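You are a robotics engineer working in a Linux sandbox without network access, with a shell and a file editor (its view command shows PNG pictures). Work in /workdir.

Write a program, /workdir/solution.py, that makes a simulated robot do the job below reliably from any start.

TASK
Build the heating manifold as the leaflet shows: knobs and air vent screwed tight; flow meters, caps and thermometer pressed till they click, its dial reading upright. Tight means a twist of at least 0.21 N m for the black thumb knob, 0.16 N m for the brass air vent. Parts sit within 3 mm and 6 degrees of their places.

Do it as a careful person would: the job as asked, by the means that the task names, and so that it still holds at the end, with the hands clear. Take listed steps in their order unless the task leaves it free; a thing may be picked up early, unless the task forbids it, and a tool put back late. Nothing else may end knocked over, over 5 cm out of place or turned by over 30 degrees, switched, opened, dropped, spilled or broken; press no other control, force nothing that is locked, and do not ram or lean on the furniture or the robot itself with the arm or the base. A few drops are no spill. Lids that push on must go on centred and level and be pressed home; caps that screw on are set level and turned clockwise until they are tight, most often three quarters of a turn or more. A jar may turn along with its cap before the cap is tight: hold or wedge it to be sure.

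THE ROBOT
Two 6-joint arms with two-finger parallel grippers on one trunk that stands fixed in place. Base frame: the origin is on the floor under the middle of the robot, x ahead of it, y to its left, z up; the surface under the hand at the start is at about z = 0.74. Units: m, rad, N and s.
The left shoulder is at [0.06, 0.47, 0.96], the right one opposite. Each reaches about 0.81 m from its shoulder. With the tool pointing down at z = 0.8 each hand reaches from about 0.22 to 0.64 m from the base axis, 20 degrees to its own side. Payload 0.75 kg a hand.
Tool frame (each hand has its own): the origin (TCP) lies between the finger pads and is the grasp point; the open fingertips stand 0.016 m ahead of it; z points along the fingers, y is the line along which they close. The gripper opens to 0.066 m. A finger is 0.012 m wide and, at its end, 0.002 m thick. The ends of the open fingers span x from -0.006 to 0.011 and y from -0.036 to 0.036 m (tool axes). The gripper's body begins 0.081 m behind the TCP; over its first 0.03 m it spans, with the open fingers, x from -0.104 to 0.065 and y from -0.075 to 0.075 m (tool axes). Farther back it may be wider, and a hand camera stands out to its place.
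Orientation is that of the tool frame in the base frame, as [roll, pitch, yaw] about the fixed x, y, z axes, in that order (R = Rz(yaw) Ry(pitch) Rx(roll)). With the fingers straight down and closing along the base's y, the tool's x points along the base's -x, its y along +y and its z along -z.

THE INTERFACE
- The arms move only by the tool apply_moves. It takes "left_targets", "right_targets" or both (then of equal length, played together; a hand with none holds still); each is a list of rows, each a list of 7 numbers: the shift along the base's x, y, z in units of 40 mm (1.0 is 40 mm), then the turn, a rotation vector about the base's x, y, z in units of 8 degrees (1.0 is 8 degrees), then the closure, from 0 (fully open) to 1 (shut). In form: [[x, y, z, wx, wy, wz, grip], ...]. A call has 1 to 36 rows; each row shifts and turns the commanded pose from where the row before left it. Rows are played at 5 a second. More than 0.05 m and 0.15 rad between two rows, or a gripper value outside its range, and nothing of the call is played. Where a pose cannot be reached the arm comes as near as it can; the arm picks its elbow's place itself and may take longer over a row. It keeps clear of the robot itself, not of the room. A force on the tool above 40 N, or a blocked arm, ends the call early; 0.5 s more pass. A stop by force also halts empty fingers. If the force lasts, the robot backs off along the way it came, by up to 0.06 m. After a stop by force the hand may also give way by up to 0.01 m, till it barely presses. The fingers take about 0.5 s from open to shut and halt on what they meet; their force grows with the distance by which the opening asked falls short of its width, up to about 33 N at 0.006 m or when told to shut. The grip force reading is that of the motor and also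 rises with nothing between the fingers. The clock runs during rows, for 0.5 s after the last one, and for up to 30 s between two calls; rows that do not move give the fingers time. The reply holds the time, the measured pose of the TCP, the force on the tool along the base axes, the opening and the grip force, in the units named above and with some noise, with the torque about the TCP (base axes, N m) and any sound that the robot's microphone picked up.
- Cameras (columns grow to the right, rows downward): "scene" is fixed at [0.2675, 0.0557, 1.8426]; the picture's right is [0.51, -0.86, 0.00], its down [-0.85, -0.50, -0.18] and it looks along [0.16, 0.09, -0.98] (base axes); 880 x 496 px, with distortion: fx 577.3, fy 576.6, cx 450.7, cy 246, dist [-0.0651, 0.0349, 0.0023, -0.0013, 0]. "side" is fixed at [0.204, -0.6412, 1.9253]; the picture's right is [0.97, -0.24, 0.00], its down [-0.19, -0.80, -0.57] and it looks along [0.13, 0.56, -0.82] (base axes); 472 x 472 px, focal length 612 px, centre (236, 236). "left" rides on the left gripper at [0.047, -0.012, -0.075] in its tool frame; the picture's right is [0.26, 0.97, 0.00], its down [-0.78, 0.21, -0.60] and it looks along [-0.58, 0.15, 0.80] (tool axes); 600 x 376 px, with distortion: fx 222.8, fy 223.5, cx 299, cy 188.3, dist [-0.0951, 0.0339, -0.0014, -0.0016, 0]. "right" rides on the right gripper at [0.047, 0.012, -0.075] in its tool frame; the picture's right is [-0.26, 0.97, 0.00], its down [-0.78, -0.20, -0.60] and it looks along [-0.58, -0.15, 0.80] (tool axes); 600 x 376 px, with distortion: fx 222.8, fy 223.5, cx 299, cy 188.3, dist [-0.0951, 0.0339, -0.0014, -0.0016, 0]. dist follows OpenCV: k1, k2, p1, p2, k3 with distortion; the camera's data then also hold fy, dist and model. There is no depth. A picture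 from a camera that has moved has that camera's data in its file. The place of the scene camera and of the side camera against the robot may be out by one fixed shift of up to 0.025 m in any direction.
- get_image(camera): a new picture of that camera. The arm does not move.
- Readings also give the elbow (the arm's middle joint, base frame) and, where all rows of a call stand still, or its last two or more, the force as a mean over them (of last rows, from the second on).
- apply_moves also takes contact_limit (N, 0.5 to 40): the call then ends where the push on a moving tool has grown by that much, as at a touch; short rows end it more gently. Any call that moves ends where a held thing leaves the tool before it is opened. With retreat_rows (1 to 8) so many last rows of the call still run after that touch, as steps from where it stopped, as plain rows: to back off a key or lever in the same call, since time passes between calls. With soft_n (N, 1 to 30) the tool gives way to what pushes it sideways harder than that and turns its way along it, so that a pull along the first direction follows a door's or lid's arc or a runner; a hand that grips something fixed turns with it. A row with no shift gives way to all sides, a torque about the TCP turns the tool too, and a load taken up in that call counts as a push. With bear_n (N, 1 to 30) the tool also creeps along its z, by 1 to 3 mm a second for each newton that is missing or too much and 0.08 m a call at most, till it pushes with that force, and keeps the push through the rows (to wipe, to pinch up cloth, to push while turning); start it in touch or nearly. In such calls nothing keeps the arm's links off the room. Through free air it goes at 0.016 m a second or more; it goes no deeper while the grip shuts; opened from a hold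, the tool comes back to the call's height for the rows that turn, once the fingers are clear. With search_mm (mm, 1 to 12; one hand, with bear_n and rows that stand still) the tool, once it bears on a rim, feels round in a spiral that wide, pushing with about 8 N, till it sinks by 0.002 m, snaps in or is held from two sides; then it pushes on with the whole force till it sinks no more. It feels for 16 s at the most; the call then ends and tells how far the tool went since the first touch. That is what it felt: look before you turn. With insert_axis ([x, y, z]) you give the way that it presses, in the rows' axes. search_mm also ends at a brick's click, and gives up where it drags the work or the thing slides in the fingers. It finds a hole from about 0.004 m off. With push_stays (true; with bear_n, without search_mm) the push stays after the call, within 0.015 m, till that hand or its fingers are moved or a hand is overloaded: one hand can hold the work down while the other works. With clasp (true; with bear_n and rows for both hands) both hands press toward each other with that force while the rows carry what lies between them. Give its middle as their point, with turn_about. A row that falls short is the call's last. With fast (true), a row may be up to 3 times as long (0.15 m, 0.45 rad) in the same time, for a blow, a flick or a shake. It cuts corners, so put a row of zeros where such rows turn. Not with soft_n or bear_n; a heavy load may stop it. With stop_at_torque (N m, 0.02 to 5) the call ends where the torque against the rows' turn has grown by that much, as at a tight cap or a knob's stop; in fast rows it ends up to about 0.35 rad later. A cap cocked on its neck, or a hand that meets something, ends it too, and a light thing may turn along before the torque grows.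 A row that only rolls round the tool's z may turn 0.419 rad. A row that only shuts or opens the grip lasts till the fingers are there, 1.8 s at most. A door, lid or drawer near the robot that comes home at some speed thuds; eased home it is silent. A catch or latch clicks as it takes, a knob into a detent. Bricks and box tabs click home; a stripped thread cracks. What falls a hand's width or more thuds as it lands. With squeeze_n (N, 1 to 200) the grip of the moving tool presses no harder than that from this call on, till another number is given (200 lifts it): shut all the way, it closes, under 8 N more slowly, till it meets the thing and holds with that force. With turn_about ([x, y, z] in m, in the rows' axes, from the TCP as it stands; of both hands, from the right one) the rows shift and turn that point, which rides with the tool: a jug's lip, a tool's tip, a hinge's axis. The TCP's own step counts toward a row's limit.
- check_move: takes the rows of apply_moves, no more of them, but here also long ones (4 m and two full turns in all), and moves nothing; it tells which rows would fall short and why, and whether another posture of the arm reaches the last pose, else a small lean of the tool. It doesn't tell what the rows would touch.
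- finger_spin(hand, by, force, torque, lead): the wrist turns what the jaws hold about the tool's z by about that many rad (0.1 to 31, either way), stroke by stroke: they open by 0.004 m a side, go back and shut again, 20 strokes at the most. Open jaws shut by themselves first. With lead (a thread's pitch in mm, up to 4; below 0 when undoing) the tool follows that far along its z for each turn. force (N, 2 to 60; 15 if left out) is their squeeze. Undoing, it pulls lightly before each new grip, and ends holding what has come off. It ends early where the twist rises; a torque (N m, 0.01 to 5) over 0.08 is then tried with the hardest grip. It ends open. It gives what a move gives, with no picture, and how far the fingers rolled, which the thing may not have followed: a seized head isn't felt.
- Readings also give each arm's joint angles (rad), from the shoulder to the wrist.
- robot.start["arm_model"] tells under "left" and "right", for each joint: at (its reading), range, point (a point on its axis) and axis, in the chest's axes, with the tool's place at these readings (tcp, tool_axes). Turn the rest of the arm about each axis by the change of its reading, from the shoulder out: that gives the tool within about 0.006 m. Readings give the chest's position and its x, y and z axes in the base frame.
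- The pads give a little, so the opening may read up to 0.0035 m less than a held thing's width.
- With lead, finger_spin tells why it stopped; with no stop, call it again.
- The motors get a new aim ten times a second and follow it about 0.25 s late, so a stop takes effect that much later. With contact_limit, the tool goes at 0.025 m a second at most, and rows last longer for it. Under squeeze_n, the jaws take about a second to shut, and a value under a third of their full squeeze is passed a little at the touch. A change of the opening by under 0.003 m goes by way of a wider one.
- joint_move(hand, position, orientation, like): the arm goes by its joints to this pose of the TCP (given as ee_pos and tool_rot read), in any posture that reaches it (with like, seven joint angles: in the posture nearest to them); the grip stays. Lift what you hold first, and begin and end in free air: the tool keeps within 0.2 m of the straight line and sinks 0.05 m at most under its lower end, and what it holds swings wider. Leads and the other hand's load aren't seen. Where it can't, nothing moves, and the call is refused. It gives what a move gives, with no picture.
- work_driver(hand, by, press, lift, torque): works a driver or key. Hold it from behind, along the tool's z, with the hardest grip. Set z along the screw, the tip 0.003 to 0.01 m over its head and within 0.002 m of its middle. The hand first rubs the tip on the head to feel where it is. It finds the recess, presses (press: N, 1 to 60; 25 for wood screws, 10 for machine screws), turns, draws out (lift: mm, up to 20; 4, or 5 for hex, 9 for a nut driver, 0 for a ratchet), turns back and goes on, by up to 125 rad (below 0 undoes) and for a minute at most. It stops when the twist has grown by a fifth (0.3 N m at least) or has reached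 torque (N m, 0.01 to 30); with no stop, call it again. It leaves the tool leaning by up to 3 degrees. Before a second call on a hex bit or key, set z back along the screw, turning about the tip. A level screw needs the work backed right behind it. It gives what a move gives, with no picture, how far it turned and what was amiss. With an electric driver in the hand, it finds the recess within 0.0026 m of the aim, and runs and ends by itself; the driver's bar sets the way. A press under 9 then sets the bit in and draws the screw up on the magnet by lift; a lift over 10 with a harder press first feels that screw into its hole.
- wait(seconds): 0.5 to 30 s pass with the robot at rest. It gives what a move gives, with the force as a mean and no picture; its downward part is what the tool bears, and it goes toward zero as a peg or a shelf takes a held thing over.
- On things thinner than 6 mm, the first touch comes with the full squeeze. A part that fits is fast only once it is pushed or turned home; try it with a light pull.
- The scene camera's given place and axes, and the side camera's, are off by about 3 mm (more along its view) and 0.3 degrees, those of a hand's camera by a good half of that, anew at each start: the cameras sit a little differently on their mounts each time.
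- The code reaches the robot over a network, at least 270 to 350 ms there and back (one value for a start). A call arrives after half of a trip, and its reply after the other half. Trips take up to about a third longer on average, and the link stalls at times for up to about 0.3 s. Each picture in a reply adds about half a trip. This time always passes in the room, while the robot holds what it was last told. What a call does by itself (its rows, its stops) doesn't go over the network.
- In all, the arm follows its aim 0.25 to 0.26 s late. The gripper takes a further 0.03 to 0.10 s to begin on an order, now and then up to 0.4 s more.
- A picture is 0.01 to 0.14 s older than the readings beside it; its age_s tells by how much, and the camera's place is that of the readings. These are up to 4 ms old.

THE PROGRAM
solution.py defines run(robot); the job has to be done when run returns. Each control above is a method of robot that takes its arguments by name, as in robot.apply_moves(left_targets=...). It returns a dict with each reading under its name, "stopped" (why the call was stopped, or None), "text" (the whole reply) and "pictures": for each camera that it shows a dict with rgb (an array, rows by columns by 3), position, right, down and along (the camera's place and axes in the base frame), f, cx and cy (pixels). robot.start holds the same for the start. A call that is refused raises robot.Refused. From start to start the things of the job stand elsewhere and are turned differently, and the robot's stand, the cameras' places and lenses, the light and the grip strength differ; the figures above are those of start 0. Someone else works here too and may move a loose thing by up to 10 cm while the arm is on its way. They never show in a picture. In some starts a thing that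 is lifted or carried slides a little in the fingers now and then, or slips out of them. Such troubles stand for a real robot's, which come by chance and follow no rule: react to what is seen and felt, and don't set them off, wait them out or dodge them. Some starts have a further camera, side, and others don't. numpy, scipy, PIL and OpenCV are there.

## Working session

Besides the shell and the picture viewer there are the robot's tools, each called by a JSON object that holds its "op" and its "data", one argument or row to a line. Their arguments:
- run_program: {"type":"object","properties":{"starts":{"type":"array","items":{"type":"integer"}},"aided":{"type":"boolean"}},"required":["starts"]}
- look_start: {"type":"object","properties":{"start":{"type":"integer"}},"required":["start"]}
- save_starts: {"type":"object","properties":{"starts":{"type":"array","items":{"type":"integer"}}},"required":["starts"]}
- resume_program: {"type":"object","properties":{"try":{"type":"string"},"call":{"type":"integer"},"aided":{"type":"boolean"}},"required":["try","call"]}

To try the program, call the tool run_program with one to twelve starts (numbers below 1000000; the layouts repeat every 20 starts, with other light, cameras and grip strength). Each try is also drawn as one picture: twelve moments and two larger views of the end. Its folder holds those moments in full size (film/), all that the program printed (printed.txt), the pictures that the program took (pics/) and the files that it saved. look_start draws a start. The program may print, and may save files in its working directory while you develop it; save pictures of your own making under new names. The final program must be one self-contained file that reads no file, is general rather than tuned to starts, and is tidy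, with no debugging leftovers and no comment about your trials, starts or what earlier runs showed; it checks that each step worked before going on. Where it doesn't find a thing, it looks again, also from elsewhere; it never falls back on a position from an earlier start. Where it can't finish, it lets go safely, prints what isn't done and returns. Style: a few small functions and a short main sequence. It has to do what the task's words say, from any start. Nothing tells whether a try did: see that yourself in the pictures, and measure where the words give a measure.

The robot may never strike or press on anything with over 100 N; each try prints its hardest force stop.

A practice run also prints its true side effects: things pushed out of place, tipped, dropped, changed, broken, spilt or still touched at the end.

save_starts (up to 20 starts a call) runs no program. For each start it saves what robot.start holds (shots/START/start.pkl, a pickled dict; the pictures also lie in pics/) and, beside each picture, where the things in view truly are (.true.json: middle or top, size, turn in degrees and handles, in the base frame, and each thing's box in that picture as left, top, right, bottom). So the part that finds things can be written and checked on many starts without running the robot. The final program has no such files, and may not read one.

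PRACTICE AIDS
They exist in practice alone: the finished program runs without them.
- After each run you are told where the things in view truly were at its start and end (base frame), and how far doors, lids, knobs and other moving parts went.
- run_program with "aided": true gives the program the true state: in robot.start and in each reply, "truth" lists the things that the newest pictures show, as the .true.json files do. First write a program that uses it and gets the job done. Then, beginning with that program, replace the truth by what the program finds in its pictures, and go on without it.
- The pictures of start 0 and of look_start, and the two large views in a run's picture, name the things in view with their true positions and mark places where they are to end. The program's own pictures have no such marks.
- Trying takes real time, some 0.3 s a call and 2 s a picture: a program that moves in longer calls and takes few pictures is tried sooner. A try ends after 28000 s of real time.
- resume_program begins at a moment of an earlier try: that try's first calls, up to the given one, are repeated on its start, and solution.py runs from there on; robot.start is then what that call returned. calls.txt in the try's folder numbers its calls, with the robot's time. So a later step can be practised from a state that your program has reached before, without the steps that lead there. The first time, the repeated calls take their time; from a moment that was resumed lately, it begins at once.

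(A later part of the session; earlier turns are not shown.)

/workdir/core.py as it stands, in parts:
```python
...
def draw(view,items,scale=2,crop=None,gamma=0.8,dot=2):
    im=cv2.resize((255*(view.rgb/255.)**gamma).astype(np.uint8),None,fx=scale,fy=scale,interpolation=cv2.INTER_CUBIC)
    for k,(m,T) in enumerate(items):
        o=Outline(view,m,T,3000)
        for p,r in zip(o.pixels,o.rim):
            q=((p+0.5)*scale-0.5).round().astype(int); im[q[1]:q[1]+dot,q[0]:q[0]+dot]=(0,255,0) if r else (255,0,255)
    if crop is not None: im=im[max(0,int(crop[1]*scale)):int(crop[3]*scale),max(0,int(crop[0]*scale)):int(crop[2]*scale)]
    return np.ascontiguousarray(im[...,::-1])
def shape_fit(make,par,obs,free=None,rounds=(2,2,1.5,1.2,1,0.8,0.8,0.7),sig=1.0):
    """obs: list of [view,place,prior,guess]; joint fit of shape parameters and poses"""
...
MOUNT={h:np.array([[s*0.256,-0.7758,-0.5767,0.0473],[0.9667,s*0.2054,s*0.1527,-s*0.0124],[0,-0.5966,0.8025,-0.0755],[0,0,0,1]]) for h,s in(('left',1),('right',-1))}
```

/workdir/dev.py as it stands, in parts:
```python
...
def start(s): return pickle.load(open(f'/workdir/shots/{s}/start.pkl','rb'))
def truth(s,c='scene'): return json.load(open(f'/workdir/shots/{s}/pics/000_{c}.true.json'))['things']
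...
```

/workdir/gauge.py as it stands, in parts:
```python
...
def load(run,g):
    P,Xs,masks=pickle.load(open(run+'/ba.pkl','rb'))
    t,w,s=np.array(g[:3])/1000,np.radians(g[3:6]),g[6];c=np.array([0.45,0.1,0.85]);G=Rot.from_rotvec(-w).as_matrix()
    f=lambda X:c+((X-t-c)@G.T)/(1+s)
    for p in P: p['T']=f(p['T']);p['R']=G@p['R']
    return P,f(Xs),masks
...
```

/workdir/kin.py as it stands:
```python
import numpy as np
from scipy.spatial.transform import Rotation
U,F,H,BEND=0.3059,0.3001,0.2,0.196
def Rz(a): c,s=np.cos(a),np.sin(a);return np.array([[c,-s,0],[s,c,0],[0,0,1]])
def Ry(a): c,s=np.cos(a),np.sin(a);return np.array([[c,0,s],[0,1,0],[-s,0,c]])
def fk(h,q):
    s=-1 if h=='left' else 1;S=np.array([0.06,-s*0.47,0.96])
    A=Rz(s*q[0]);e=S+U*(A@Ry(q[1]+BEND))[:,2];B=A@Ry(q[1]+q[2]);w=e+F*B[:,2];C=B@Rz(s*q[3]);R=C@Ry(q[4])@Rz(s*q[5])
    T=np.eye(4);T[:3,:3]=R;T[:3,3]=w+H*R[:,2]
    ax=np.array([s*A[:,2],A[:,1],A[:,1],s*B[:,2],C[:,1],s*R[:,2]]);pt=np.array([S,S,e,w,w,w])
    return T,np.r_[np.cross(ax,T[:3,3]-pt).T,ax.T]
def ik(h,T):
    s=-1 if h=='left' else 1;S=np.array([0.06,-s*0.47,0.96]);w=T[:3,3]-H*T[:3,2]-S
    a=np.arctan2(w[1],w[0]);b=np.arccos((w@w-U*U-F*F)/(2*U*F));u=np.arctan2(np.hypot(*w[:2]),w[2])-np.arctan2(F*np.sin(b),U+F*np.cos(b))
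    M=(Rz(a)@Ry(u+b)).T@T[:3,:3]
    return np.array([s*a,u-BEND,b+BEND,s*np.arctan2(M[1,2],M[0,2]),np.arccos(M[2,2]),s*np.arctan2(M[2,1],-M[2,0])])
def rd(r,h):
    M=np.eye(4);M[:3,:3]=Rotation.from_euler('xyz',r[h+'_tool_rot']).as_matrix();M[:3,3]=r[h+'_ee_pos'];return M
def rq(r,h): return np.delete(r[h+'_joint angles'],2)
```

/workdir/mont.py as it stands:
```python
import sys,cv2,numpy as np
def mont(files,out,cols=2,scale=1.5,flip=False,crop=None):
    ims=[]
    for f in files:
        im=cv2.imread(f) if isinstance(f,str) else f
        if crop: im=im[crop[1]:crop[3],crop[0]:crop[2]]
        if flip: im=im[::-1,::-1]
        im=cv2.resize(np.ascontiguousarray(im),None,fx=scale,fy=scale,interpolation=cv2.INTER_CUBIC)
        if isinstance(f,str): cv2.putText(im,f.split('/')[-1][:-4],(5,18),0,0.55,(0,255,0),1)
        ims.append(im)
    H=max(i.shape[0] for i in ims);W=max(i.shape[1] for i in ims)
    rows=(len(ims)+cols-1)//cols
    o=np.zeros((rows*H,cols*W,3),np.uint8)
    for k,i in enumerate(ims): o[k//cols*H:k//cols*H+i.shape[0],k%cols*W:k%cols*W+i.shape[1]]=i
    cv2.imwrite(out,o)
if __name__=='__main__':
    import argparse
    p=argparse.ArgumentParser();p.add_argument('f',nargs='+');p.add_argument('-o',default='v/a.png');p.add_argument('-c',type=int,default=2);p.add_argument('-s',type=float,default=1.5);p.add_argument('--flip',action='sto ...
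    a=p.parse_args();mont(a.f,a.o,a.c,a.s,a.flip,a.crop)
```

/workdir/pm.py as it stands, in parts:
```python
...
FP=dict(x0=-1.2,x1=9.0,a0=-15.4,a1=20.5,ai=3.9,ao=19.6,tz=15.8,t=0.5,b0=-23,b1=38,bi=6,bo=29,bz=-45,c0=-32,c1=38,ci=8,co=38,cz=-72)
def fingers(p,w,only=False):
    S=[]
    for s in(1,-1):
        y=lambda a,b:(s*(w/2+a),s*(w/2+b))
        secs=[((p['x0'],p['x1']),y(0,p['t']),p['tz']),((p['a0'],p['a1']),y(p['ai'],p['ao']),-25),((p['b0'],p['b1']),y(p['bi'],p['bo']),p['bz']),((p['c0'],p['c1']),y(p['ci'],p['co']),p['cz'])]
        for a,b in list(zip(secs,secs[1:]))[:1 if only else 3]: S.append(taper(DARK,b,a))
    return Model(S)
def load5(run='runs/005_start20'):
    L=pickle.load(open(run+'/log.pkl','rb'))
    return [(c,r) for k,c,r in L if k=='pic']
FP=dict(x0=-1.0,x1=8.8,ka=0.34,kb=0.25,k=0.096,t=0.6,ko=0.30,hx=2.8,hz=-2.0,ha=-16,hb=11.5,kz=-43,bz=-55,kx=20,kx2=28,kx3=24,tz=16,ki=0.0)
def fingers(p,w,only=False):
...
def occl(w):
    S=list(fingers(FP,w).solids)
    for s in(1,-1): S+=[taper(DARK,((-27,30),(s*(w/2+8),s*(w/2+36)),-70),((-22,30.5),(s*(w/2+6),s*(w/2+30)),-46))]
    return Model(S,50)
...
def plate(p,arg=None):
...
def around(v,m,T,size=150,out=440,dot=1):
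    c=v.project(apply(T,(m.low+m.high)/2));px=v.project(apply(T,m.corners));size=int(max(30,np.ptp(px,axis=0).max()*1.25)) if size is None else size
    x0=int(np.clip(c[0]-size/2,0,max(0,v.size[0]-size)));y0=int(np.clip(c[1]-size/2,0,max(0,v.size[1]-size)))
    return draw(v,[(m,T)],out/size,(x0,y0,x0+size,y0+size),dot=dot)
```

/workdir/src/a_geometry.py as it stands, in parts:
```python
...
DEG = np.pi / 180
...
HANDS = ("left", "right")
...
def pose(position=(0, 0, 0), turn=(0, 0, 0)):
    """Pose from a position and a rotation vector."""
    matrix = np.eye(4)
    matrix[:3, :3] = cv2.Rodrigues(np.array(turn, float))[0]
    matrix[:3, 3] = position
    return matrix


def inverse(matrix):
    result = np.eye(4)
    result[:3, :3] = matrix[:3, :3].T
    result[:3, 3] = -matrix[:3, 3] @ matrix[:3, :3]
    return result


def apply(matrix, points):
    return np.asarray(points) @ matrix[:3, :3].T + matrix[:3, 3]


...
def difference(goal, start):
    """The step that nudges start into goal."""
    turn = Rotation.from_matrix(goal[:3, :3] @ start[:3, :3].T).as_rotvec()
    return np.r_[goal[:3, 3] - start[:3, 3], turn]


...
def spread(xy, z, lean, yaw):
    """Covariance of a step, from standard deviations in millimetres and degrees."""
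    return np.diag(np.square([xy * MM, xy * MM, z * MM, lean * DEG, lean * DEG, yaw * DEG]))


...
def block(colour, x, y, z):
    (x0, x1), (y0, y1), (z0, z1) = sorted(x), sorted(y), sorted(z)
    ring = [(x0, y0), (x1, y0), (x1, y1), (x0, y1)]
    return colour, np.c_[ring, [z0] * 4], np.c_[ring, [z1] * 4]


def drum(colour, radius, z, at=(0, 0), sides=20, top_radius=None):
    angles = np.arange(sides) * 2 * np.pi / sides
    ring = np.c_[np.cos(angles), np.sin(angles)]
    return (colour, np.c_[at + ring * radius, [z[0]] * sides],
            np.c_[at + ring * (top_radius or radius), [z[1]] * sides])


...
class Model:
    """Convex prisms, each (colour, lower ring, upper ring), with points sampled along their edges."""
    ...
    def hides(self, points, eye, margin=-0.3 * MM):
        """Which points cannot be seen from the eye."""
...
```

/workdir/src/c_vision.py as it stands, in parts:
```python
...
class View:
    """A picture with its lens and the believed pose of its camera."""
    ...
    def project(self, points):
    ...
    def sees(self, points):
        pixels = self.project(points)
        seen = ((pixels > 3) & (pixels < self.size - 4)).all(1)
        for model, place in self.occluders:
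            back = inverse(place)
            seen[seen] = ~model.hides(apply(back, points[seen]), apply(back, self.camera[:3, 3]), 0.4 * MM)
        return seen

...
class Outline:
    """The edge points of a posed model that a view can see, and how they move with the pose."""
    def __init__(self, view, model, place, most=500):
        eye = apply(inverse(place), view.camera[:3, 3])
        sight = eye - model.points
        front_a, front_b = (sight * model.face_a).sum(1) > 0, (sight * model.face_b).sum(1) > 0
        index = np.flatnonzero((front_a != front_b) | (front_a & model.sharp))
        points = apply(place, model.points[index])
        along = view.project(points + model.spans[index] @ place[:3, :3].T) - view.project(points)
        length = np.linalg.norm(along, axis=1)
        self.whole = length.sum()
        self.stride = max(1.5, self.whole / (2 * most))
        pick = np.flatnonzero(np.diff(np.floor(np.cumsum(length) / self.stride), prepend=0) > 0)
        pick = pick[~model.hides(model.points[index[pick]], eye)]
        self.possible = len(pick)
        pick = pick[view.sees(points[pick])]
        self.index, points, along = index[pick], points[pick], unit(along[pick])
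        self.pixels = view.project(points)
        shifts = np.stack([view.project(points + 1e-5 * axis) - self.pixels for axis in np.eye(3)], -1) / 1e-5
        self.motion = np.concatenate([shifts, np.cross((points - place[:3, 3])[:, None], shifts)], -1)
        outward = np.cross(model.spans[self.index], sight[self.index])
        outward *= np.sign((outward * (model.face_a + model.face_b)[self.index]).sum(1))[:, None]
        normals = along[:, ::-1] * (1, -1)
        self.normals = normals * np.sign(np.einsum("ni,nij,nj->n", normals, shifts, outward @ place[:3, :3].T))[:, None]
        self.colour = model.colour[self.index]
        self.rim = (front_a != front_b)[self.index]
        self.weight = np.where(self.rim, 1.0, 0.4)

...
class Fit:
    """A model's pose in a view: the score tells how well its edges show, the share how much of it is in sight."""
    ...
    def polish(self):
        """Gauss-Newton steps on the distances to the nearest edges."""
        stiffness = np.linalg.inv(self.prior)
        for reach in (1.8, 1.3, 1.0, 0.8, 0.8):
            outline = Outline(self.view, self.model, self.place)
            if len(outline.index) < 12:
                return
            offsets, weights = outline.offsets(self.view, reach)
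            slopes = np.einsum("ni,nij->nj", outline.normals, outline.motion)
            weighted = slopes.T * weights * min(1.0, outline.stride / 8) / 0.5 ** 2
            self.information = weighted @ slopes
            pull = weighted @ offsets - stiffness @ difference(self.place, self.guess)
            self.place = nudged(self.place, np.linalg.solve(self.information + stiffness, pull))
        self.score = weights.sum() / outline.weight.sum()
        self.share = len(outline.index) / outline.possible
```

```bash
cd /workdir && cat > plot.py <<'E'
import cv2,numpy as np
def plot(series,w=600,h=400,title=''):
    im=np.full((h,w,3),255,np.uint8);X=np.concatenate([s[0] for s in series]);Y=np.concatenate([s[1] for s in series])
    x0,x1,y0,y1=X.min(),X.max(),Y.min(),Y.max();C=[(255,0,0),(0,0,255),(0,160,0),(200,0,200),(0,140,200),(90,90,90)]
    for k,(x,y) in enumerate(series):
        p=np.c_[20+(np.array(x)-x0)/(x1-x0+1e-12)*(w-40),h-20-(np.array(y)-y0)/(y1-y0+1e-12)*(h-50)].astype(np.int32)
        cv2.polylines(im,[p],False,C[k%6],1,cv2.LINE_AA)
        for q in p: cv2.circle(im,tuple(map(int,q)),2,C[k%6],-1)
    cv2.putText(im,'%s x %.3g..%.3g y %.3g..%.3g'%(title,x0,x1,y0,y1),(5,18),0,0.5,(0,0,0));return im
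E
cat > /tmp/a.py <<'E'
from kin import *
from plot import plot
from mont import mont
import pickle
np.set_printoptions(linewidth=200,suppress=True,precision=1)
L=pickle.load(open(f'runs/007_start0/log.pkl','rb'))
C=np.array([qc for h,qc,r in L]);Q=np.array([ik(h,rd(r,h)) for h,qc,r in L]);Q=(Q-C[0])*1000;C=(C-C[0])*1000
print(Q[:7]);print(Q[127:]);print(np.array([rd(r,h)[:3,3]-rd(L[-1][2],h)[:3,3] for h,qc,r in L[127:]])*1000)
mont([plot([(C[6+30*k:37+30*k,j],Q[6+30*k:37+30*k,j]) for k in range(4)],title=str(j)) for j in range(6)],'v/a.png',3,1)
E
python3 - < /tmp/a.py
```

```text
[[ -3.7  -3.7  22.3   3.1 -10.3  -3.8]
 [ -3.8  -3.   20.7   3.1  -9.4  -3.9]
 [ -3.7  -1.9  18.7   3.1  -8.5  -3.8]
 [ -3.7  -2.   19.2   3.1  -9.9  -3.8]
 [ -2.9  -0.1  16.2   2.7  -8.8  -2.8]
 [ -2.9   0.4  15.3   2.7  -8.4  -2.8]
 [ -2.9   1.1  14.5   2.7  -8.2  -2.8]]
[[  3.4   0.6   4.3  -3.5 -11.6   0.4]
 [ -1.3  -1.8  13.6   7.1 -18.5  -8.6]
 [  3.6   4.9  -5.5  -3.6  -1.1   0.6]
 [  4.3   4.4   3.6  -2.5  -9.7   2.4]
 [ -4.8  -2.1   9.3   0.8 -15.9  -5.2]
 [ -2.9  -3.5  11.5  -1.3 -16.6  -0.3]
 [ -1.9  -1.4   9.2  -3.9 -13.5   1.3]
 [ -3.6  -3.1   7.1  -3.5 -10.7   0.3]
 [ -1.6  -5.6  12.6  -8.  -12.7   2.3]
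 [ -4.   -1.2   7.5   4.4 -12.   -6.7]
 [ -6.4   1.9   1.4   3.3  -1.9  -6.3]
 [ -3.6   0.5  -0.4  -5.7  -1.8  -1.1]]
[[-2.5 -3.9 -1. ]
 [-2.5 -2.4 -2.5]
 [-2.3 -4.2 -0.8]
 [-3.2 -4.2 -3.2]
 [ 0.  -0.4 -0.9]
 [-0.8 -0.8 -0.8]
 [-1.  -0.9 -1.5]
 [-0.3 -0.2  0.1]
 [-1.3  0.  -0.3]
 [-0.9 -1.  -1.1]
 [-0.2  0.5 -1.5]
 [ 0.   0.   0. ]]
```

View /workdir/v/a.png

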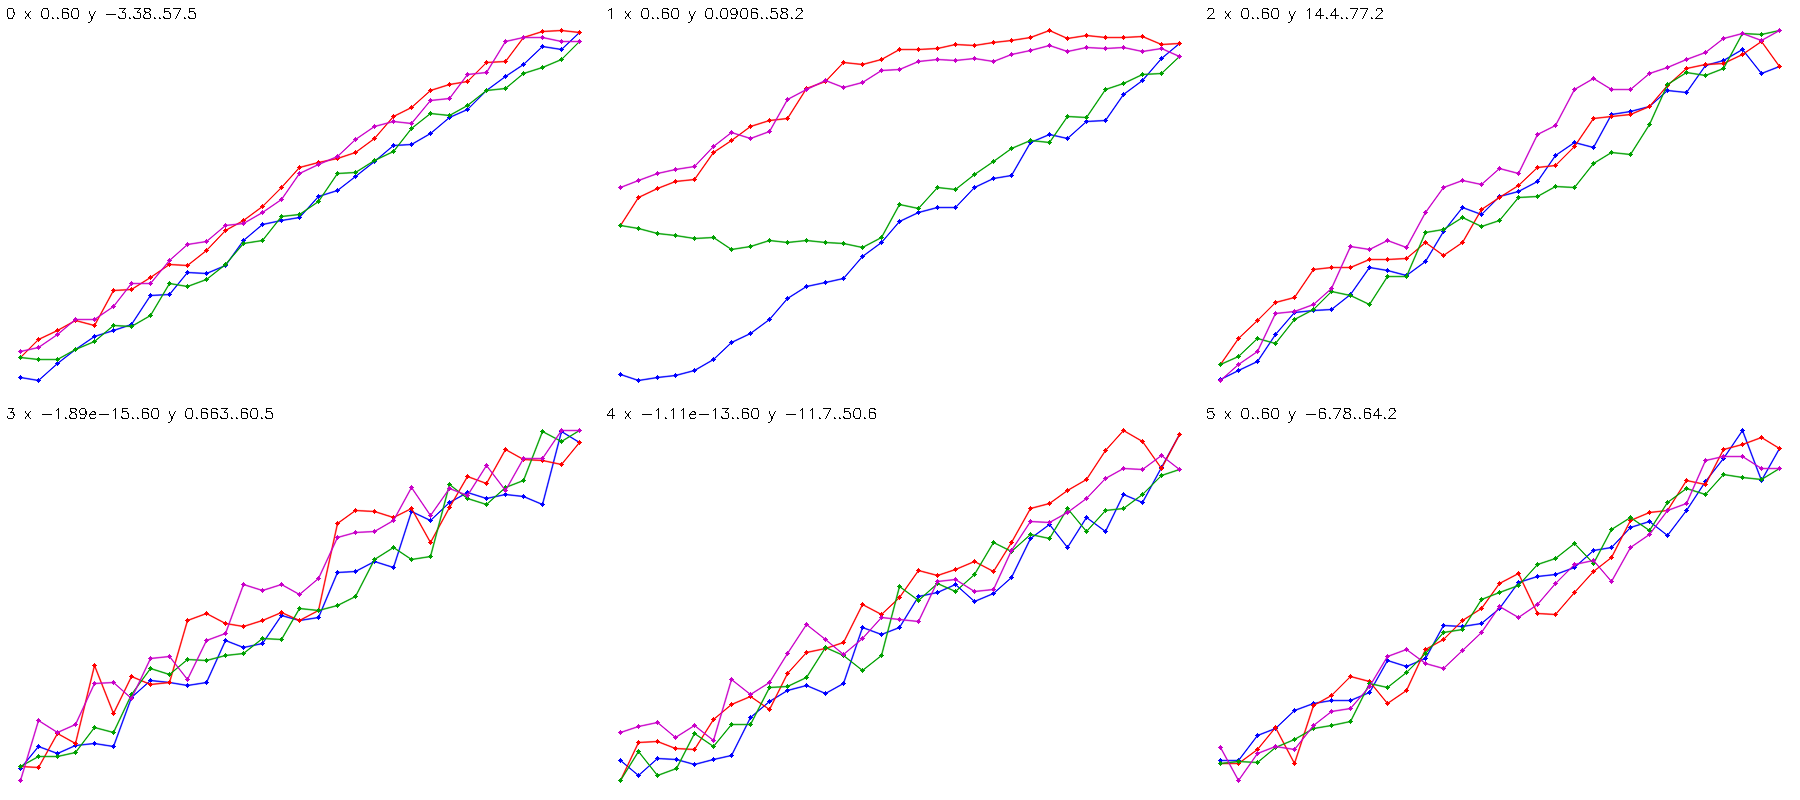

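```bash
cd /workdir && python3 fiterr.py runs/004_start0 runs/004_start2
```

```text
offsets rms mm [1.32 1.11 1.  ] deg [0.1  0.14 0.11]
+tool rms mm [0.44 0.78 0.6 ] deg [0.08 0.13 0.11]
+toolrot rms mm [0.42 0.77 0.59] deg [0.07 0.12 0.11]
off+sag rms mm [0.47 0.71 0.61] deg [0.07 0.11 0.11]
    [-0.8  0.3 -0.6  2.  -0.2 -2.5] [ 2.1  1.5 -3.6] [-0.1  0. ] [-0.02  0.16  0.15  0.11]
    [ 1.1  0.6  0.9 -2.7 -1.   0.1] [-1.5 -0.4  1.3] [ 0.1 -0.1] [ 0.03 -0.3   0.06  0.28]
    [-1.3 -4.9  2.4] [ 0.02  0.66 -0.29] -0.0068
all rms mm [0.46 0.72 0.61] deg [0.07 0.11 0.11]
    [-0.8  0.3 -0.6  2.  -0.2 -2.5] [ 2.1  1.6 -4. ] [-0.1  0. ] [-0.02  0.15  0.1   0.08]
    [ 1.1  0.7  0.8 -2.7 -0.9  0.1] [-1.6 -0.4  1.4] [ 0.1 -0.1] [ 0.02 -0.27  0.16  0.28]
    [-1.1 -5.1  2.3] [-0.02  0.64 -0.28] -0.0064
offsets rms mm [0.92 0.76 1.78] deg [0.16 0.31 0.08]
+tool rms mm [0.57 0.69 1.67] deg [0.16 0.31 0.08]
+toolrot rms mm [0.54 0.66 1.66] deg [0.15 0.31 0.09]
off+sag rms mm [0.51 0.66 1.56] deg [0.13 0.28 0.09]
    [ 1.   1.1 -1.1 -0.6 -2.7  1.3] [ 0.4  1.5 -0.8] [-0.  -0.3] [-0.1   0.35  0.26  0.54]
    [-0.1  1.8 -1.1 -1.4  2.7  2.4] [-1.2  1.1 -1.2] [ 0.  -0.1] [-0.05 -0.06  0.15  0.19]
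    [-0.4  7.3  3.5] [0.89 0.73 0.47] 0.011
all rms mm [0.5  0.65 1.56] deg [0.14 0.28 0.09]
    [ 1.   1.1 -1.1 -0.6 -2.7  1.3] [ 0.3  1.6 -0.9] [-0.  -0.3] [-0.1   0.36  0.31  0.55]
    [-0.1  1.9 -1.1 -1.5  2.7  2.4] [-1.3  1.1 -1.4] [ 0.1 -0.2] [-0.05 -0.07  0.2   0.2 ]
    [-0.4  7.3  3.3] [0.9  0.75 0.47] 0.0112
```

```bash
cd /workdir && cat > src/d_arm.py <<'E'


# ---------------------------------------------------------------- arms

UPPER_ARM, FOREARM, WRIST_TO_TOOL, ELBOW_CRANK = 0.30586, 0.3, 0.19974, 0.196
FULL_OPENING = 66


def about(axis, angles):
    """Rotation matrices about the x (0), y (1) or z (2) axis."""
    matrix = np.zeros(np.shape(angles) + (3, 3))
    i, j = (axis + 1) % 3, (axis + 2) % 3
    matrix[..., axis, axis] = 1
    matrix[..., i, i] = matrix[..., j, j] = np.cos(angles)
    matrix[..., j, i], matrix[..., i, j] = np.sin(angles), -np.sin(angles)
    return matrix


def camera_of(picture):
    axes = np.column_stack([picture["right"], picture["down"], picture["along"]])
    return pose(picture["position"], Rotation.from_matrix(axes).as_rotvec())


class Linkage:
    """An arm's kinematics, with the errors of its joint readings as far as they have been learned."""

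    def __init__(self, start, name):
        geometry = start["arm_model"][name]
        self.side = np.sign(geometry["axis"][0][2])
        self.shoulder = np.add(start["chest position"], geometry["point"][1])
        self.errors = np.zeros(15)
        self.doubt = np.diag(np.square([1 * DEG] * 3 + [2 * DEG] * 3 + [0.25 * DEG] * 6 + [0.015, 0.015, 0.001]))

    def chain(self, joints):
        """Tool poses, joint axes and points on these axes."""
        waist, shoulder, elbow, twist, pitch, roll = np.moveaxis(joints, -1, 0)
        base = about(2, self.side * waist)
        forearm = base @ about(1, shoulder + elbow)
        wrist = forearm @ about(2, self.side * twist)
        tool = np.zeros(waist.shape + (4, 4))
        tool[..., :3, :3] = wrist @ about(1, pitch) @ about(2, self.side * roll)
        middle = self.shoulder + UPPER_ARM * (base @ about(1, shoulder + ELBOW_CRANK))[..., 2]
        end = middle + FOREARM * forearm[..., 2]
        tool[..., :3, 3], tool[..., 3, 3] = end + WRIST_TO_TOOL * tool[..., :3, 2], 1
        axes = [self.side * base[..., 2], base[..., 1], base[..., 1], self.side * forearm[..., 2], wrist[..., 1],
                self.side * tool[..., :3, 2]]
        return tool, np.stack(axes, -2), np.stack(np.broadcast_arrays(self.shoulder, self.shoulder, middle, end, end, end), -2)

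    def unchain(self, tools):
        """Joint angles for tool poses; the elbow is straight where the pose is too far."""
        x, y, z = np.moveaxis(tools[..., :3, 3] - WRIST_TO_TOOL * tools[..., :3, 2] - self.shoulder, -1, 0)
        cosine = (x * x + y * y + z * z - UPPER_ARM ** 2 - FOREARM ** 2) / (2 * UPPER_ARM * FOREARM)
        heading, bend = np.arctan2(y, x), np.arccos(np.clip(cosine, -1, 1))
        upper = np.arctan2(np.hypot(x, y), z) - np.arctan2(FOREARM * np.sin(bend), UPPER_ARM + FOREARM * np.cos(bend))
        hand = about(1, -upper - bend) @ about(2, -heading) @ tools[..., :3, :3]
        return np.stack([self.side * heading, upper - ELBOW_CRANK, bend + ELBOW_CRANK,
                         self.side * np.arctan2(hand[..., 1, 2], hand[..., 0, 2]), np.arccos(np.clip(hand[..., 2, 2], -1, 1)),
                         self.side * np.arctan2(hand[..., 2, 1], -hand[..., 2, 0])], -1)

    def loads(self, joints):
        """Rough torques of the arm's own weight on its joints."""
        tool, axes, points = self.chain(joints)
        hand = (tool[..., :3, 3] - 0.11 * tool[..., :3, 2] - 0.012 * tool[..., :3, 0])[..., None, :]
        moment = 9 * (hand - points) + 8 * (points[..., 3:4, :] - points)
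        moment[..., :2, :] += 8 * (points[..., 2:3, :] - self.shoulder)
        return np.cross(axes, moment)[..., 2] * -1

    def influence(self, joints):
        """How the joints' true angles depend on the first twelve errors: offsets, sag and play."""
        loads = self.loads(joints)[..., None, :]
        every = np.broadcast_to(np.eye(6), loads.shape[:-2] + (6, 6))
        return np.concatenate([every, (every * loads)[..., 1:5], (every * np.tanh(loads / 0.05))[..., 3:5]], -1)

    def tool_at(self, joints):
        tools = self.chain(joints + self.influence(joints) @ self.errors[:12])[0]
        tools[..., :3, 3] += self.errors[12:]
        return tools

    def joints_for(self, tools):
        tools = np.array(tools)
        tools[..., :3, 3] -= self.errors[12:]
        joints = self.unchain(tools)
        return joints - self.influence(joints - self.errors[:6]) @ self.errors[:12]

    def sensitivity(self, joints, point):
        """The step of a point that rides with the tool, per unit of each error."""
        _, axes, points = self.chain(joints)
        return np.c_[np.r_[np.cross(axes, point - self.errors[12:] - points).T, axes.T] @ self.influence(joints), np.eye(6, 3)]

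    def play(self, joints, point):
        """Covariance of such a point's step from what no calibration removes."""
        slopes = self.sensitivity(joints, point)[:, :6] * [0.08, 0.1, 0.1, 0.15, 0.2, 0.15] * DEG
        return slopes @ slopes.T + spread(0.2, 0.2, 0.05, 0.05)

    def vagueness(self, joints, point):
        """Covariance of the step by which a fixed thing at this point may seem to be off."""
        slopes = self.sensitivity(joints, point)
        return slopes @ self.doubt @ slopes.T + self.play(joints, point)

    def learn(self, joints, truth, fit):
        """Kalman update from a fit of something whose pose is known."""
        slopes = -self.sensitivity(joints, truth[:3, 3])
        weight = fit.information @ np.linalg.inv(np.eye(6) + self.play(joints, truth[:3, 3]) @ fit.information)
        self.doubt = np.linalg.inv(np.linalg.inv(self.doubt) + slopes.T @ weight @ slopes)
        self.errors = self.errors + self.doubt @ slopes.T @ weight @ difference(fit.place, truth)
E
cat > core.py.new <<'E'
E
rm core.py.new; sed -i "s#\['/workdir/src/a_geometry.py','/workdir/src/c_vision.py'\]#['/workdir/src/a_geometry.py','/workdir/src/c_vision.py','/workdir/src/d_arm.py']#" core.py
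cat >> pm.py <<'E'
PP={'px': 78, 'py': 156, 'pz': 10, 'bx': 69, 'by': 146, 'br': 4.4, 'bz': 14, 'sx': 37, 'sw': 12, 'sy0': 141, 'sy1': 148, 'sz': 34, 'dy': 122, 'dw': 10, 'dx': 60, 'dz': 22, 'cx': 21.4, 'ox': 52.6, 'oz': 34, 'ch': 2.5, 'cz': 31, 'sr': 3, 'st': 74}
BP={'L': 139, 'W': 15, 'H': 30, 'c': 2.5, 'cr': 10.7, 'cz': 44, 'br': 6, 'p0': -84, 'pitch': 42, 'band': 104, 'bw': 1.5, 'band2': 104, 'nz': 15, 'hr': 10.5, 'hx': 21, 'nr': 8, 'nx': 30}
def calibrate5(run='runs/005_start20',T=pose((0.527,0.10,0.74)),order=(21,22,23,11,10,9,43,44,45,46,32,33),verbose=True):
    L=pickle.load(open(run+'/log.pkl','rb'));st=L[0][2];P=load5(run);K={h:Linkage(st,h) for h in HANDS};off={}
    for h in HANDS: off[h]=Fit(View(st['pictures'][h],MOUNT[h]),fingers(FP,66),np.eye(4),spread(1.7,1.7,.15,.15)).place
    def view(i):
        c,r=P[i];p=r['pictures'][c];q=K[c].unchain(camera_of(p)@inverse(MOUNT[c]));tool=K[c].tool_at(q)
        return View(p,tool@inverse(off[c])@MOUNT[c],[(occl(round(r['last'][c+'_gripper_width']*1000)),tool)]),q,c
    m=plate(PP);fits={}
    for i in order:
        v,q,c=view(i);f=Fit(v,m,T,K[c].vagueness(q,T[:3,3]));d=difference(f.place,T)
        if verbose: print(i,c,round(f.score,2),round(f.share,2),(d[:3]*1000).round(1),(d[3:]/DEG).round(2))
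        if f.score>0.3: K[c].learn(q,T,f)
        fits[i]=f
    return view,K,fits
E
cat > /tmp/a.py <<'E'
from pm import *
import time;t=time.time()
view,K,fits=calibrate5();print(time.time()-t)
for h in HANDS: print((K[h].errors[:12]/DEG).round(2),K[h].errors[12:]*1000)
mont([draw(f.view,[(f.model,f.place)],1,dot=1) for f in fits.values()],'v/a.png',3,1,crop=(0,0,600,260))
E
time python3 - < /tmp/a.py
```

```text
21 right 0.62 0.96 [ 5.  -0.2 14.1] [ 2.53  1.98 -1.32]
22 right 0.62 0.69 [0.4 0.2 1.2] [-0.3   0.08 -0.08]
23 right 0.63 0.35 [1.1 1.4 1.9] [ 0.26 -0.13  0.33]
11 right 0.63 0.88 [ 0.3 -0.5  1. ] [ 0.05 -0.04 -0.08]
10 right 0.59 0.93 [-2.7 -0.3 -1.8] [-0.2   0.17  0.13]
9 right 0.62 0.7 [-2.4  0.7 -0.1] [0.02 0.17 0.19]
43 left 0.52 0.98 [-7.6 -0.7 -7.5] [ 1.27  1.57 -0.21]
44 left 0.59 0.73 [ 1.5 -1.8  4.3] [-0.44 -0.46  0.08]
45 left 0.0 0.0 [0. 0. 0.] [0. 0. 0.]
46 left 0.0 0.0 [0. 0. 0.] [0. 0. 0.]
32 left 0.0 0.0 [0. 0. 0.] [0. 0. 0.]
33 left 0.0 0.0 [0. 0. 0.] [0. 0. 0.]
1.7196266651153564
[-0.63  0.44  0.08  1.68 -0.56 -2.12 -0.06  0.02 -0.03  0.01 -0.03  0.05] [-0.54567504  1.45765105 -0.14813729]
[ 0.67  0.46 -0.38 -3.25 -0.95  0.36 -0.02  0.1   0.02 -0.05  0.05  0.05] [-3.79819913  5.69338164 -0.3540126 ]
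real	0m2.362s
user	0m3.515s
sys	0m0.544s
```

View /workdir/v/a.png

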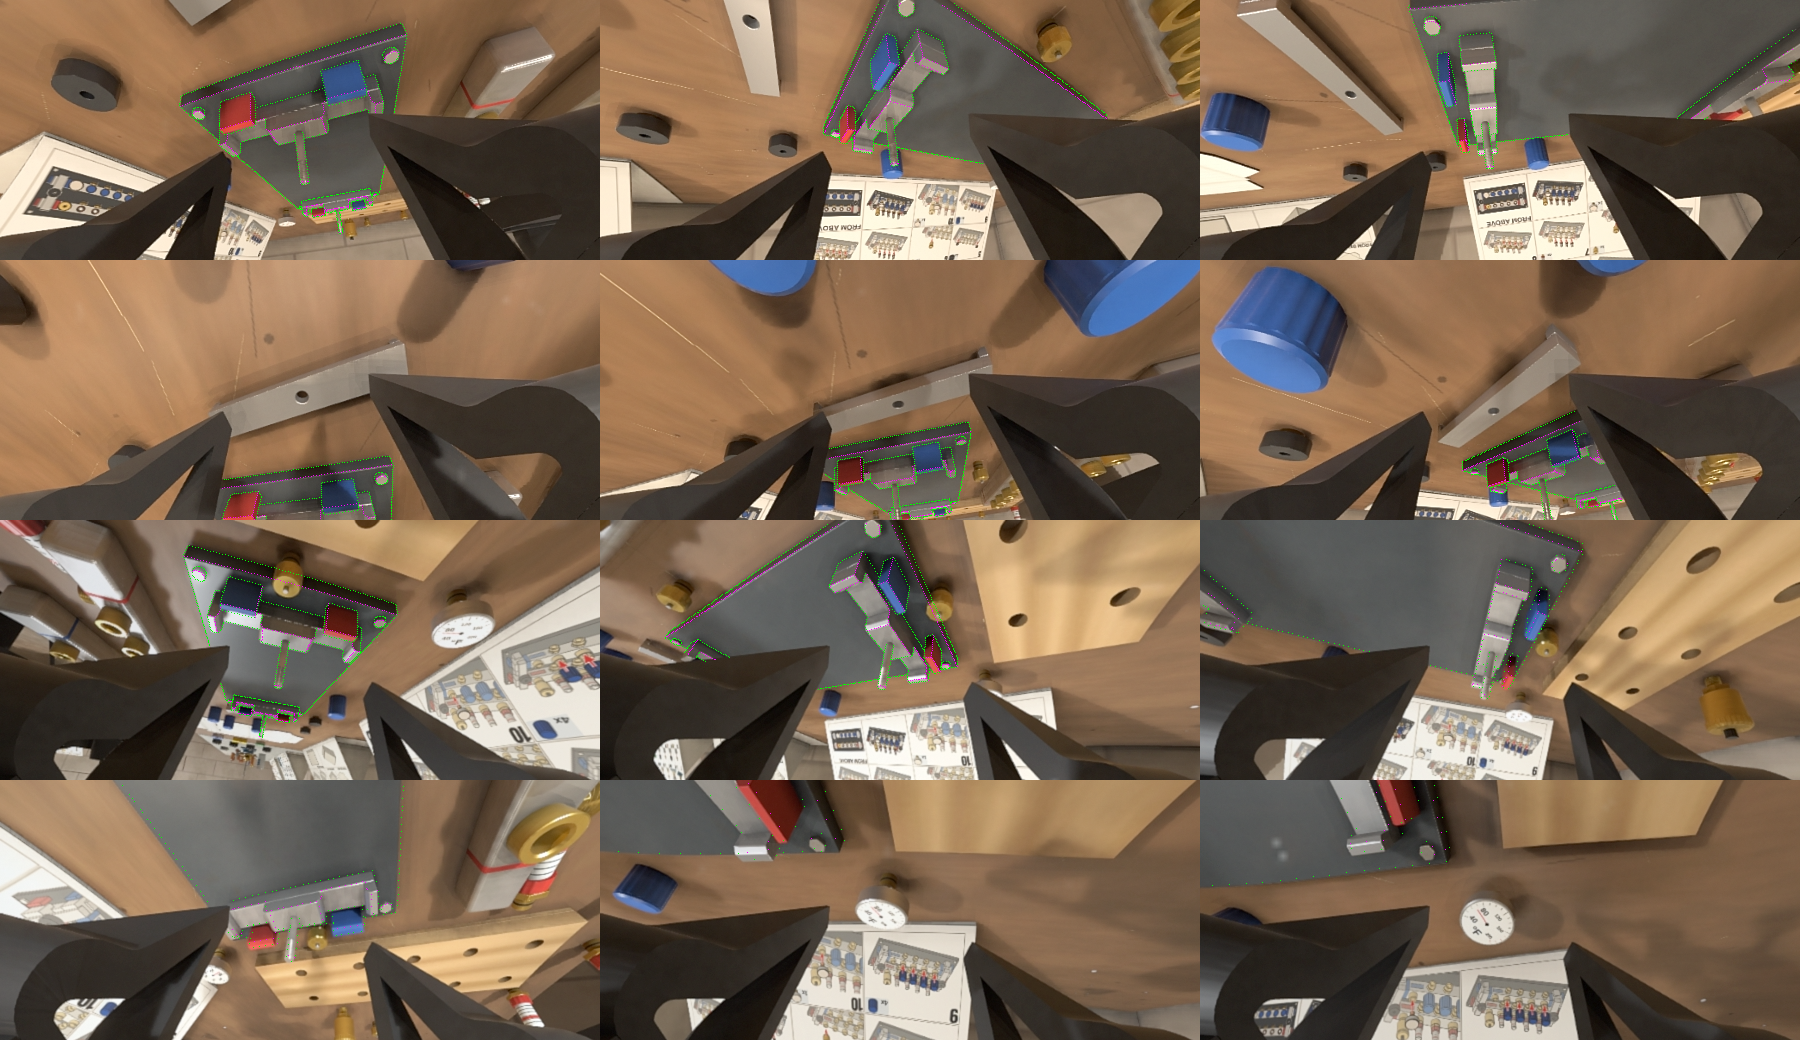

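```bash
cd /workdir && python3 - <<'E'
s=open('src/c_vision.py').read()
a=s.index("        points = apply(place, model.points[index])");b=s.index("        self.index, points, along = index[pick]")
s=s[:a]+'''        points = apply(place, model.points[index])
        pixels = view.project(points)
        along = view.project(points + model.spans[index] @ place[:3, :3].T) - pixels
        framed = ((pixels > 3) & (pixels < view.size - 4)).all(1)
        length = np.linalg.norm(along, axis=1) * framed
        self.stride = max(1.5, length.sum() / (2 * most))
        pick = np.flatnonzero(np.diff(np.floor(np.cumsum(length) / self.stride), prepend=0) > 0)
        pick = pick[~model.hides(model.points[index[pick]], eye)]
        seen = view.sees(points[pick])
        self.share = framed.mean() * seen.sum() / max(len(seen), 1)
        pick = pick[seen]
'''+s[b:]
s=s.replace('''        pixels = self.project(points)
        seen = ((pixels > 3) & (pixels < self.size - 4)).all(1)
''','''        seen = np.ones(len(points), bool)
''')
s=s.replace("self.share = len(outline.index) / outline.possible","self.share = outline.share")
open('src/c_vision.py','w').write(s)
E
cat > /tmp/a.py <<'E'
from pm import *
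view,K,fits=calibrate5()
ims=[]
for i,(x,y,s) in [(5,(283,127,90)),(9,(80,70,150)),(7,(70,115,110)),(7,(290,130,70)),(24,(265,110,100)),(25,(260,115,100)),(26,(280,115,130)),(24,(392,62,70)),(27,(297,85,60)),(28,(290,115,130)),(29,(290,115,130)),(30,(298,135,80)),(31,(290,115,130)),(32,(282,122,70)),(43,(462,102,80)),(33,(287,140,70)),(34,(290,115,130)),(36,(290,115,160)),(37,(290,115,160)),(38,(290,115,160)),(5,(450,65,110)),(10,(370,112,70)),(13,(300,115,200)),(14,(300,115,200))]:
    v=view(i)[0];x0=max(0,x-s//2);y0=max(0,y-s//2);im=draw(v,[],310/s,(x0,y0,x0+s,y0+s));cv2.putText(im,str(i),(3,14),0,.5,(0,255,0));ims.append(im)
mont(ims,'v/a.png',6,1)
E
time python3 - < /tmp/a.py
```

```text
21 right 0.63 0.96 [ 4.9 -0.2 14.1] [ 2.52  2.   -1.32]
22 right 0.62 0.72 [0.3 0.3 1.2] [-0.28  0.07 -0.06]
23 right 0.64 0.5 [1.  1.4 1.9] [ 0.21 -0.08  0.3 ]
11 right 0.63 0.88 [ 0.5 -0.6  0.9] [ 0.06 -0.03 -0.11]
10 right 0.59 0.93 [-2.6 -0.4 -1.8] [-0.2   0.17  0.13]
9 right 0.62 0.7 [-2.3  0.7 -0.1] [0.03 0.17 0.18]
43 left 0.52 0.98 [-7.5 -0.7 -7.5] [ 1.27  1.57 -0.15]
44 left 0.58 0.76 [ 1.5 -1.8  4.2] [-0.44 -0.49  0.07]
45 left 0.6 0.52 [ 0.1 -0.9  1.3] [-0.12 -0.05 -0.04]
46 left 0.65 0.44 [1.6 0.4 1.6] [ 0.18 -0.48 -0.03]
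32 left 0.65 0.18 [-0.6  0.3  0.3] [ 0.05  0.13 -0.01]
33 left 0.6 0.18 [ 0.2 -0.1  0.2] [-0.07  0.01  0.1 ]
real	0m2.614s
user	0m4.206s
sys	0m0.543s
```

View /workdir/v/a.png

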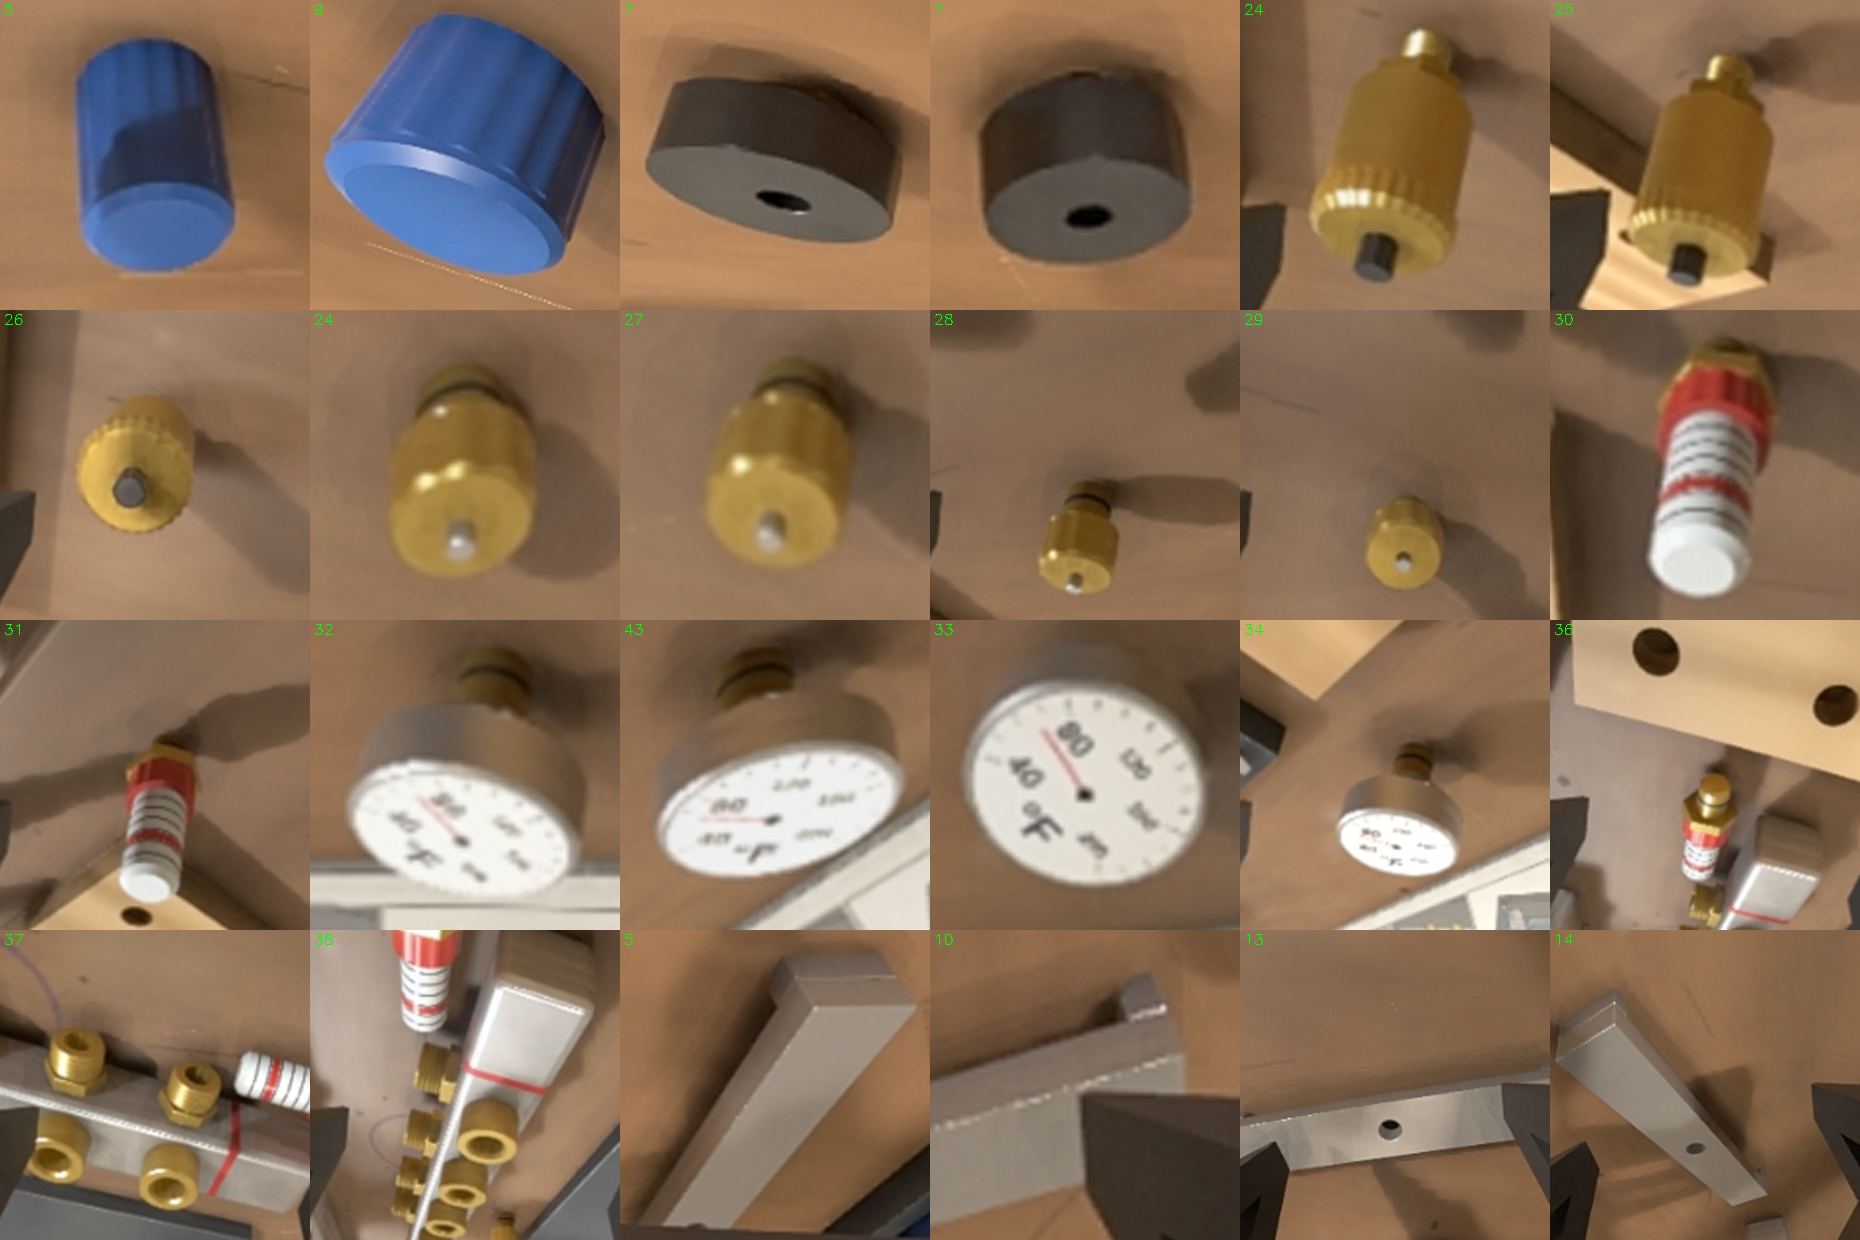

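```bash
cd /workdir && cat >> pm.py <<'E'
def lathe(rows): return Model([drum(c,r,(a,b),top_radius=(t[0] if t else None)) for c,r,a,b,*t in rows])
SHAPES={
'cap':(lambda p:lathe([(BLUE,p['r'],0,p['h1']),(BLUE,p['r'],p['h1'],p['h'],p['r2'])]),dict(r=13.7,h1=33,h=35,r2=11.7),[(.515,-.217),(.639,.044),(.41,-.175)]),
'knob':(lambda p:lathe([(DARK,p['r0'],0,p['h0']),(DARK,p['r'],p['h0'],p['h']),(DARK,p['rh'],p['h'],p['h']+.1)]),dict(r0=8,h0=5,r=14.3,h=19,rh=3.2),[(.644,-.203),(.64,-.092)]),
'insert':(lambda p:lathe([(BRASS,p['r0'],0,p['h0']),(BRASS,p['r'],p['h0'],p['h']),(GREY,p['rp'],p['h'],p['hp'])]),dict(r0=5.6,h0=11,r=9.2,h=25,rp=1.7,hp=29),[(.367,.492),(.518,.265),(.428,.056),(.468,.516)]),
'meter':(lambda p:lathe([(BRASS,p['r0'],0,p['h0']),(BRASS,p['rx'],p['h0'],p['hx']),(RED,p['rr'],p['hx'],p['hr']),(WHITE,p['r'],p['hr'],p['h'])]),dict(r0=5.6,h0=12,rx=10.8,hx=18,rr=9.5,hr=30,r=7,h=58),[(.255,.349),(.271,.276),(.286,.43)]),
'vent':(lambda p:lathe([(BRASS,p['r0'],0,p['h0']),(BRASS,p['rx'],p['h0'],p['hx']),(BRASS,p['r'],p['hx'],p['h1']),(BRASS,p['rk'],p['h1'],p['h']),(DARK,p['rp'],p['h'],p['hp'])]),dict(r0=5.7,h0=11,rx=9.5,hx=18,r=14.5,h1=50,rk=15,h=56,rp=3.7,hp=64),[(.527,.47)]),
'thermo':(lambda p:lathe([(BRASS,p['r0'],0,p['h0']),(GREY,p['r'],p['h0'],p['h']),(WHITE,p['rd'],p['h'],p['h']+.1)]),dict(r0=5.7,h0=22,r=18,h=34,rd=17),[(.635,.283)]),
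'bridge':(lambda p:Model([block(GREY,(-p['l'],p['l']),(-p['w'],p['w']),(p['h0'],p['h'])),block(GREY,(p['l0'],p['l']),(-p['w'],p['w']),(0,p['h0'])),block(GREY,(-p['l0'],-p['l']),(-p['w'],p['w']),(0,p['h0'])),drum(DARK,p['rh'],(p['h'],p['h']+.1),sides=12)]),dict(l=58,w=10,h0=7,h=15,l0=53,rh=3.5),[(.331,-.21,107),(.5,-.119,8)]),
}
E
cat > /tmp/a.py <<'E'
from pm import *
view,K,fits=calibrate5(verbose=False)
V=[view(i)[0] for i in range(5,49)];ims=[]
for name,(make,par,where) in SHAPES.items():
    m=make(par);obs=[]
    for w in where:
        T=pose((w[0],w[1],.74),(0,0,w[2]*DEG if len(w)>2 else 0));pr=spread(4,1,.4,2 if len(w)>2 else 0)
        for v in V:
            o=Outline(v,m,T);d=np.linalg.norm(v.camera[:3,3]-T[:3,3])
            if o.share>.9 and d<.2:
                f=Fit(v,m,T,pr);v.slopes={}
                if f.score>.3: obs.append([v,f.place,pr,T])
    print(name,len(obs));par=shape_fit(make,par,obs,rounds=(2,2,2,2,1.5,1.5,1.2,1,1,.8,.8),sig=.7);m=make(par)
    print('  dz',np.round([1000*(o[1][2,3]-.74) for o in obs],1))
    obs.sort(key=lambda o:np.linalg.norm(o[0].camera[:3,3]-o[1][:3,3]))
    ims+=[around(o[0],m,o[1],None,270,2) for o in (obs*4)[:4]]
mont(ims,'v/a.png',7,1)
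E
time python3 - < /tmp/a.py
```

```text
cap 4
r=14.05(0.09), h1=31.88(0.48), h=34.10(0.24), r2=12.04(0.14)
  dz [-0.7  0.4 -0.   0.1]
knob 3
r0=9.00(0.82), h0=4.54(0.62), r=14.46(0.15), h=17.32(0.54), rh=2.97(0.18)
  dz [ 0.4  0.3 -1. ]
insert 7
r0=5.76(0.18), h0=9.99(0.37), r=8.93(0.07), h=24.14(0.31), rp=1.66(0.09), hp=27.70(0.35)
  dz [-0.5 -0.6  0.1  0.   0.8  0.3 -0.2]
meter 4
r0=5.28(0.25), h0=11.13(0.58), rx=9.53(0.12), hx=17.72(0.52), rr=9.60(0.09), hr=27.47(0.48), r=7.71(0.07), h=55.44(0.42)
  dz [-0.2 -0.1 -0.  -0.2]
vent 2
r0=4.85(0.31), h0=12.30(0.99), rx=9.65(0.74), hx=18.36(0.57), r=14.21(0.15), h1=50.06(0.74), rk=13.74(0.21), h=56.04(0.46), rp=3.65(0.17), hp=63.68(0.49)
  dz [ 0.3 -0.3]
thermo 3
r0=5.53(0.25), h0=20.98(0.42), r=17.28(0.13), h=33.17(0.36), rd=17.04(0.12)
  dz [-0.2  0.6  0. ]
bridge 2
l=57.12(0.51), w=9.92(0.11), h0=6.70(0.34), h=14.38(0.30), l0=52.43(0.54), rh=3.60(0.19)
  dz [ 0.  -0.3]
real	0m11.091s
user	0m15.076s
sys	0m1.044s
```

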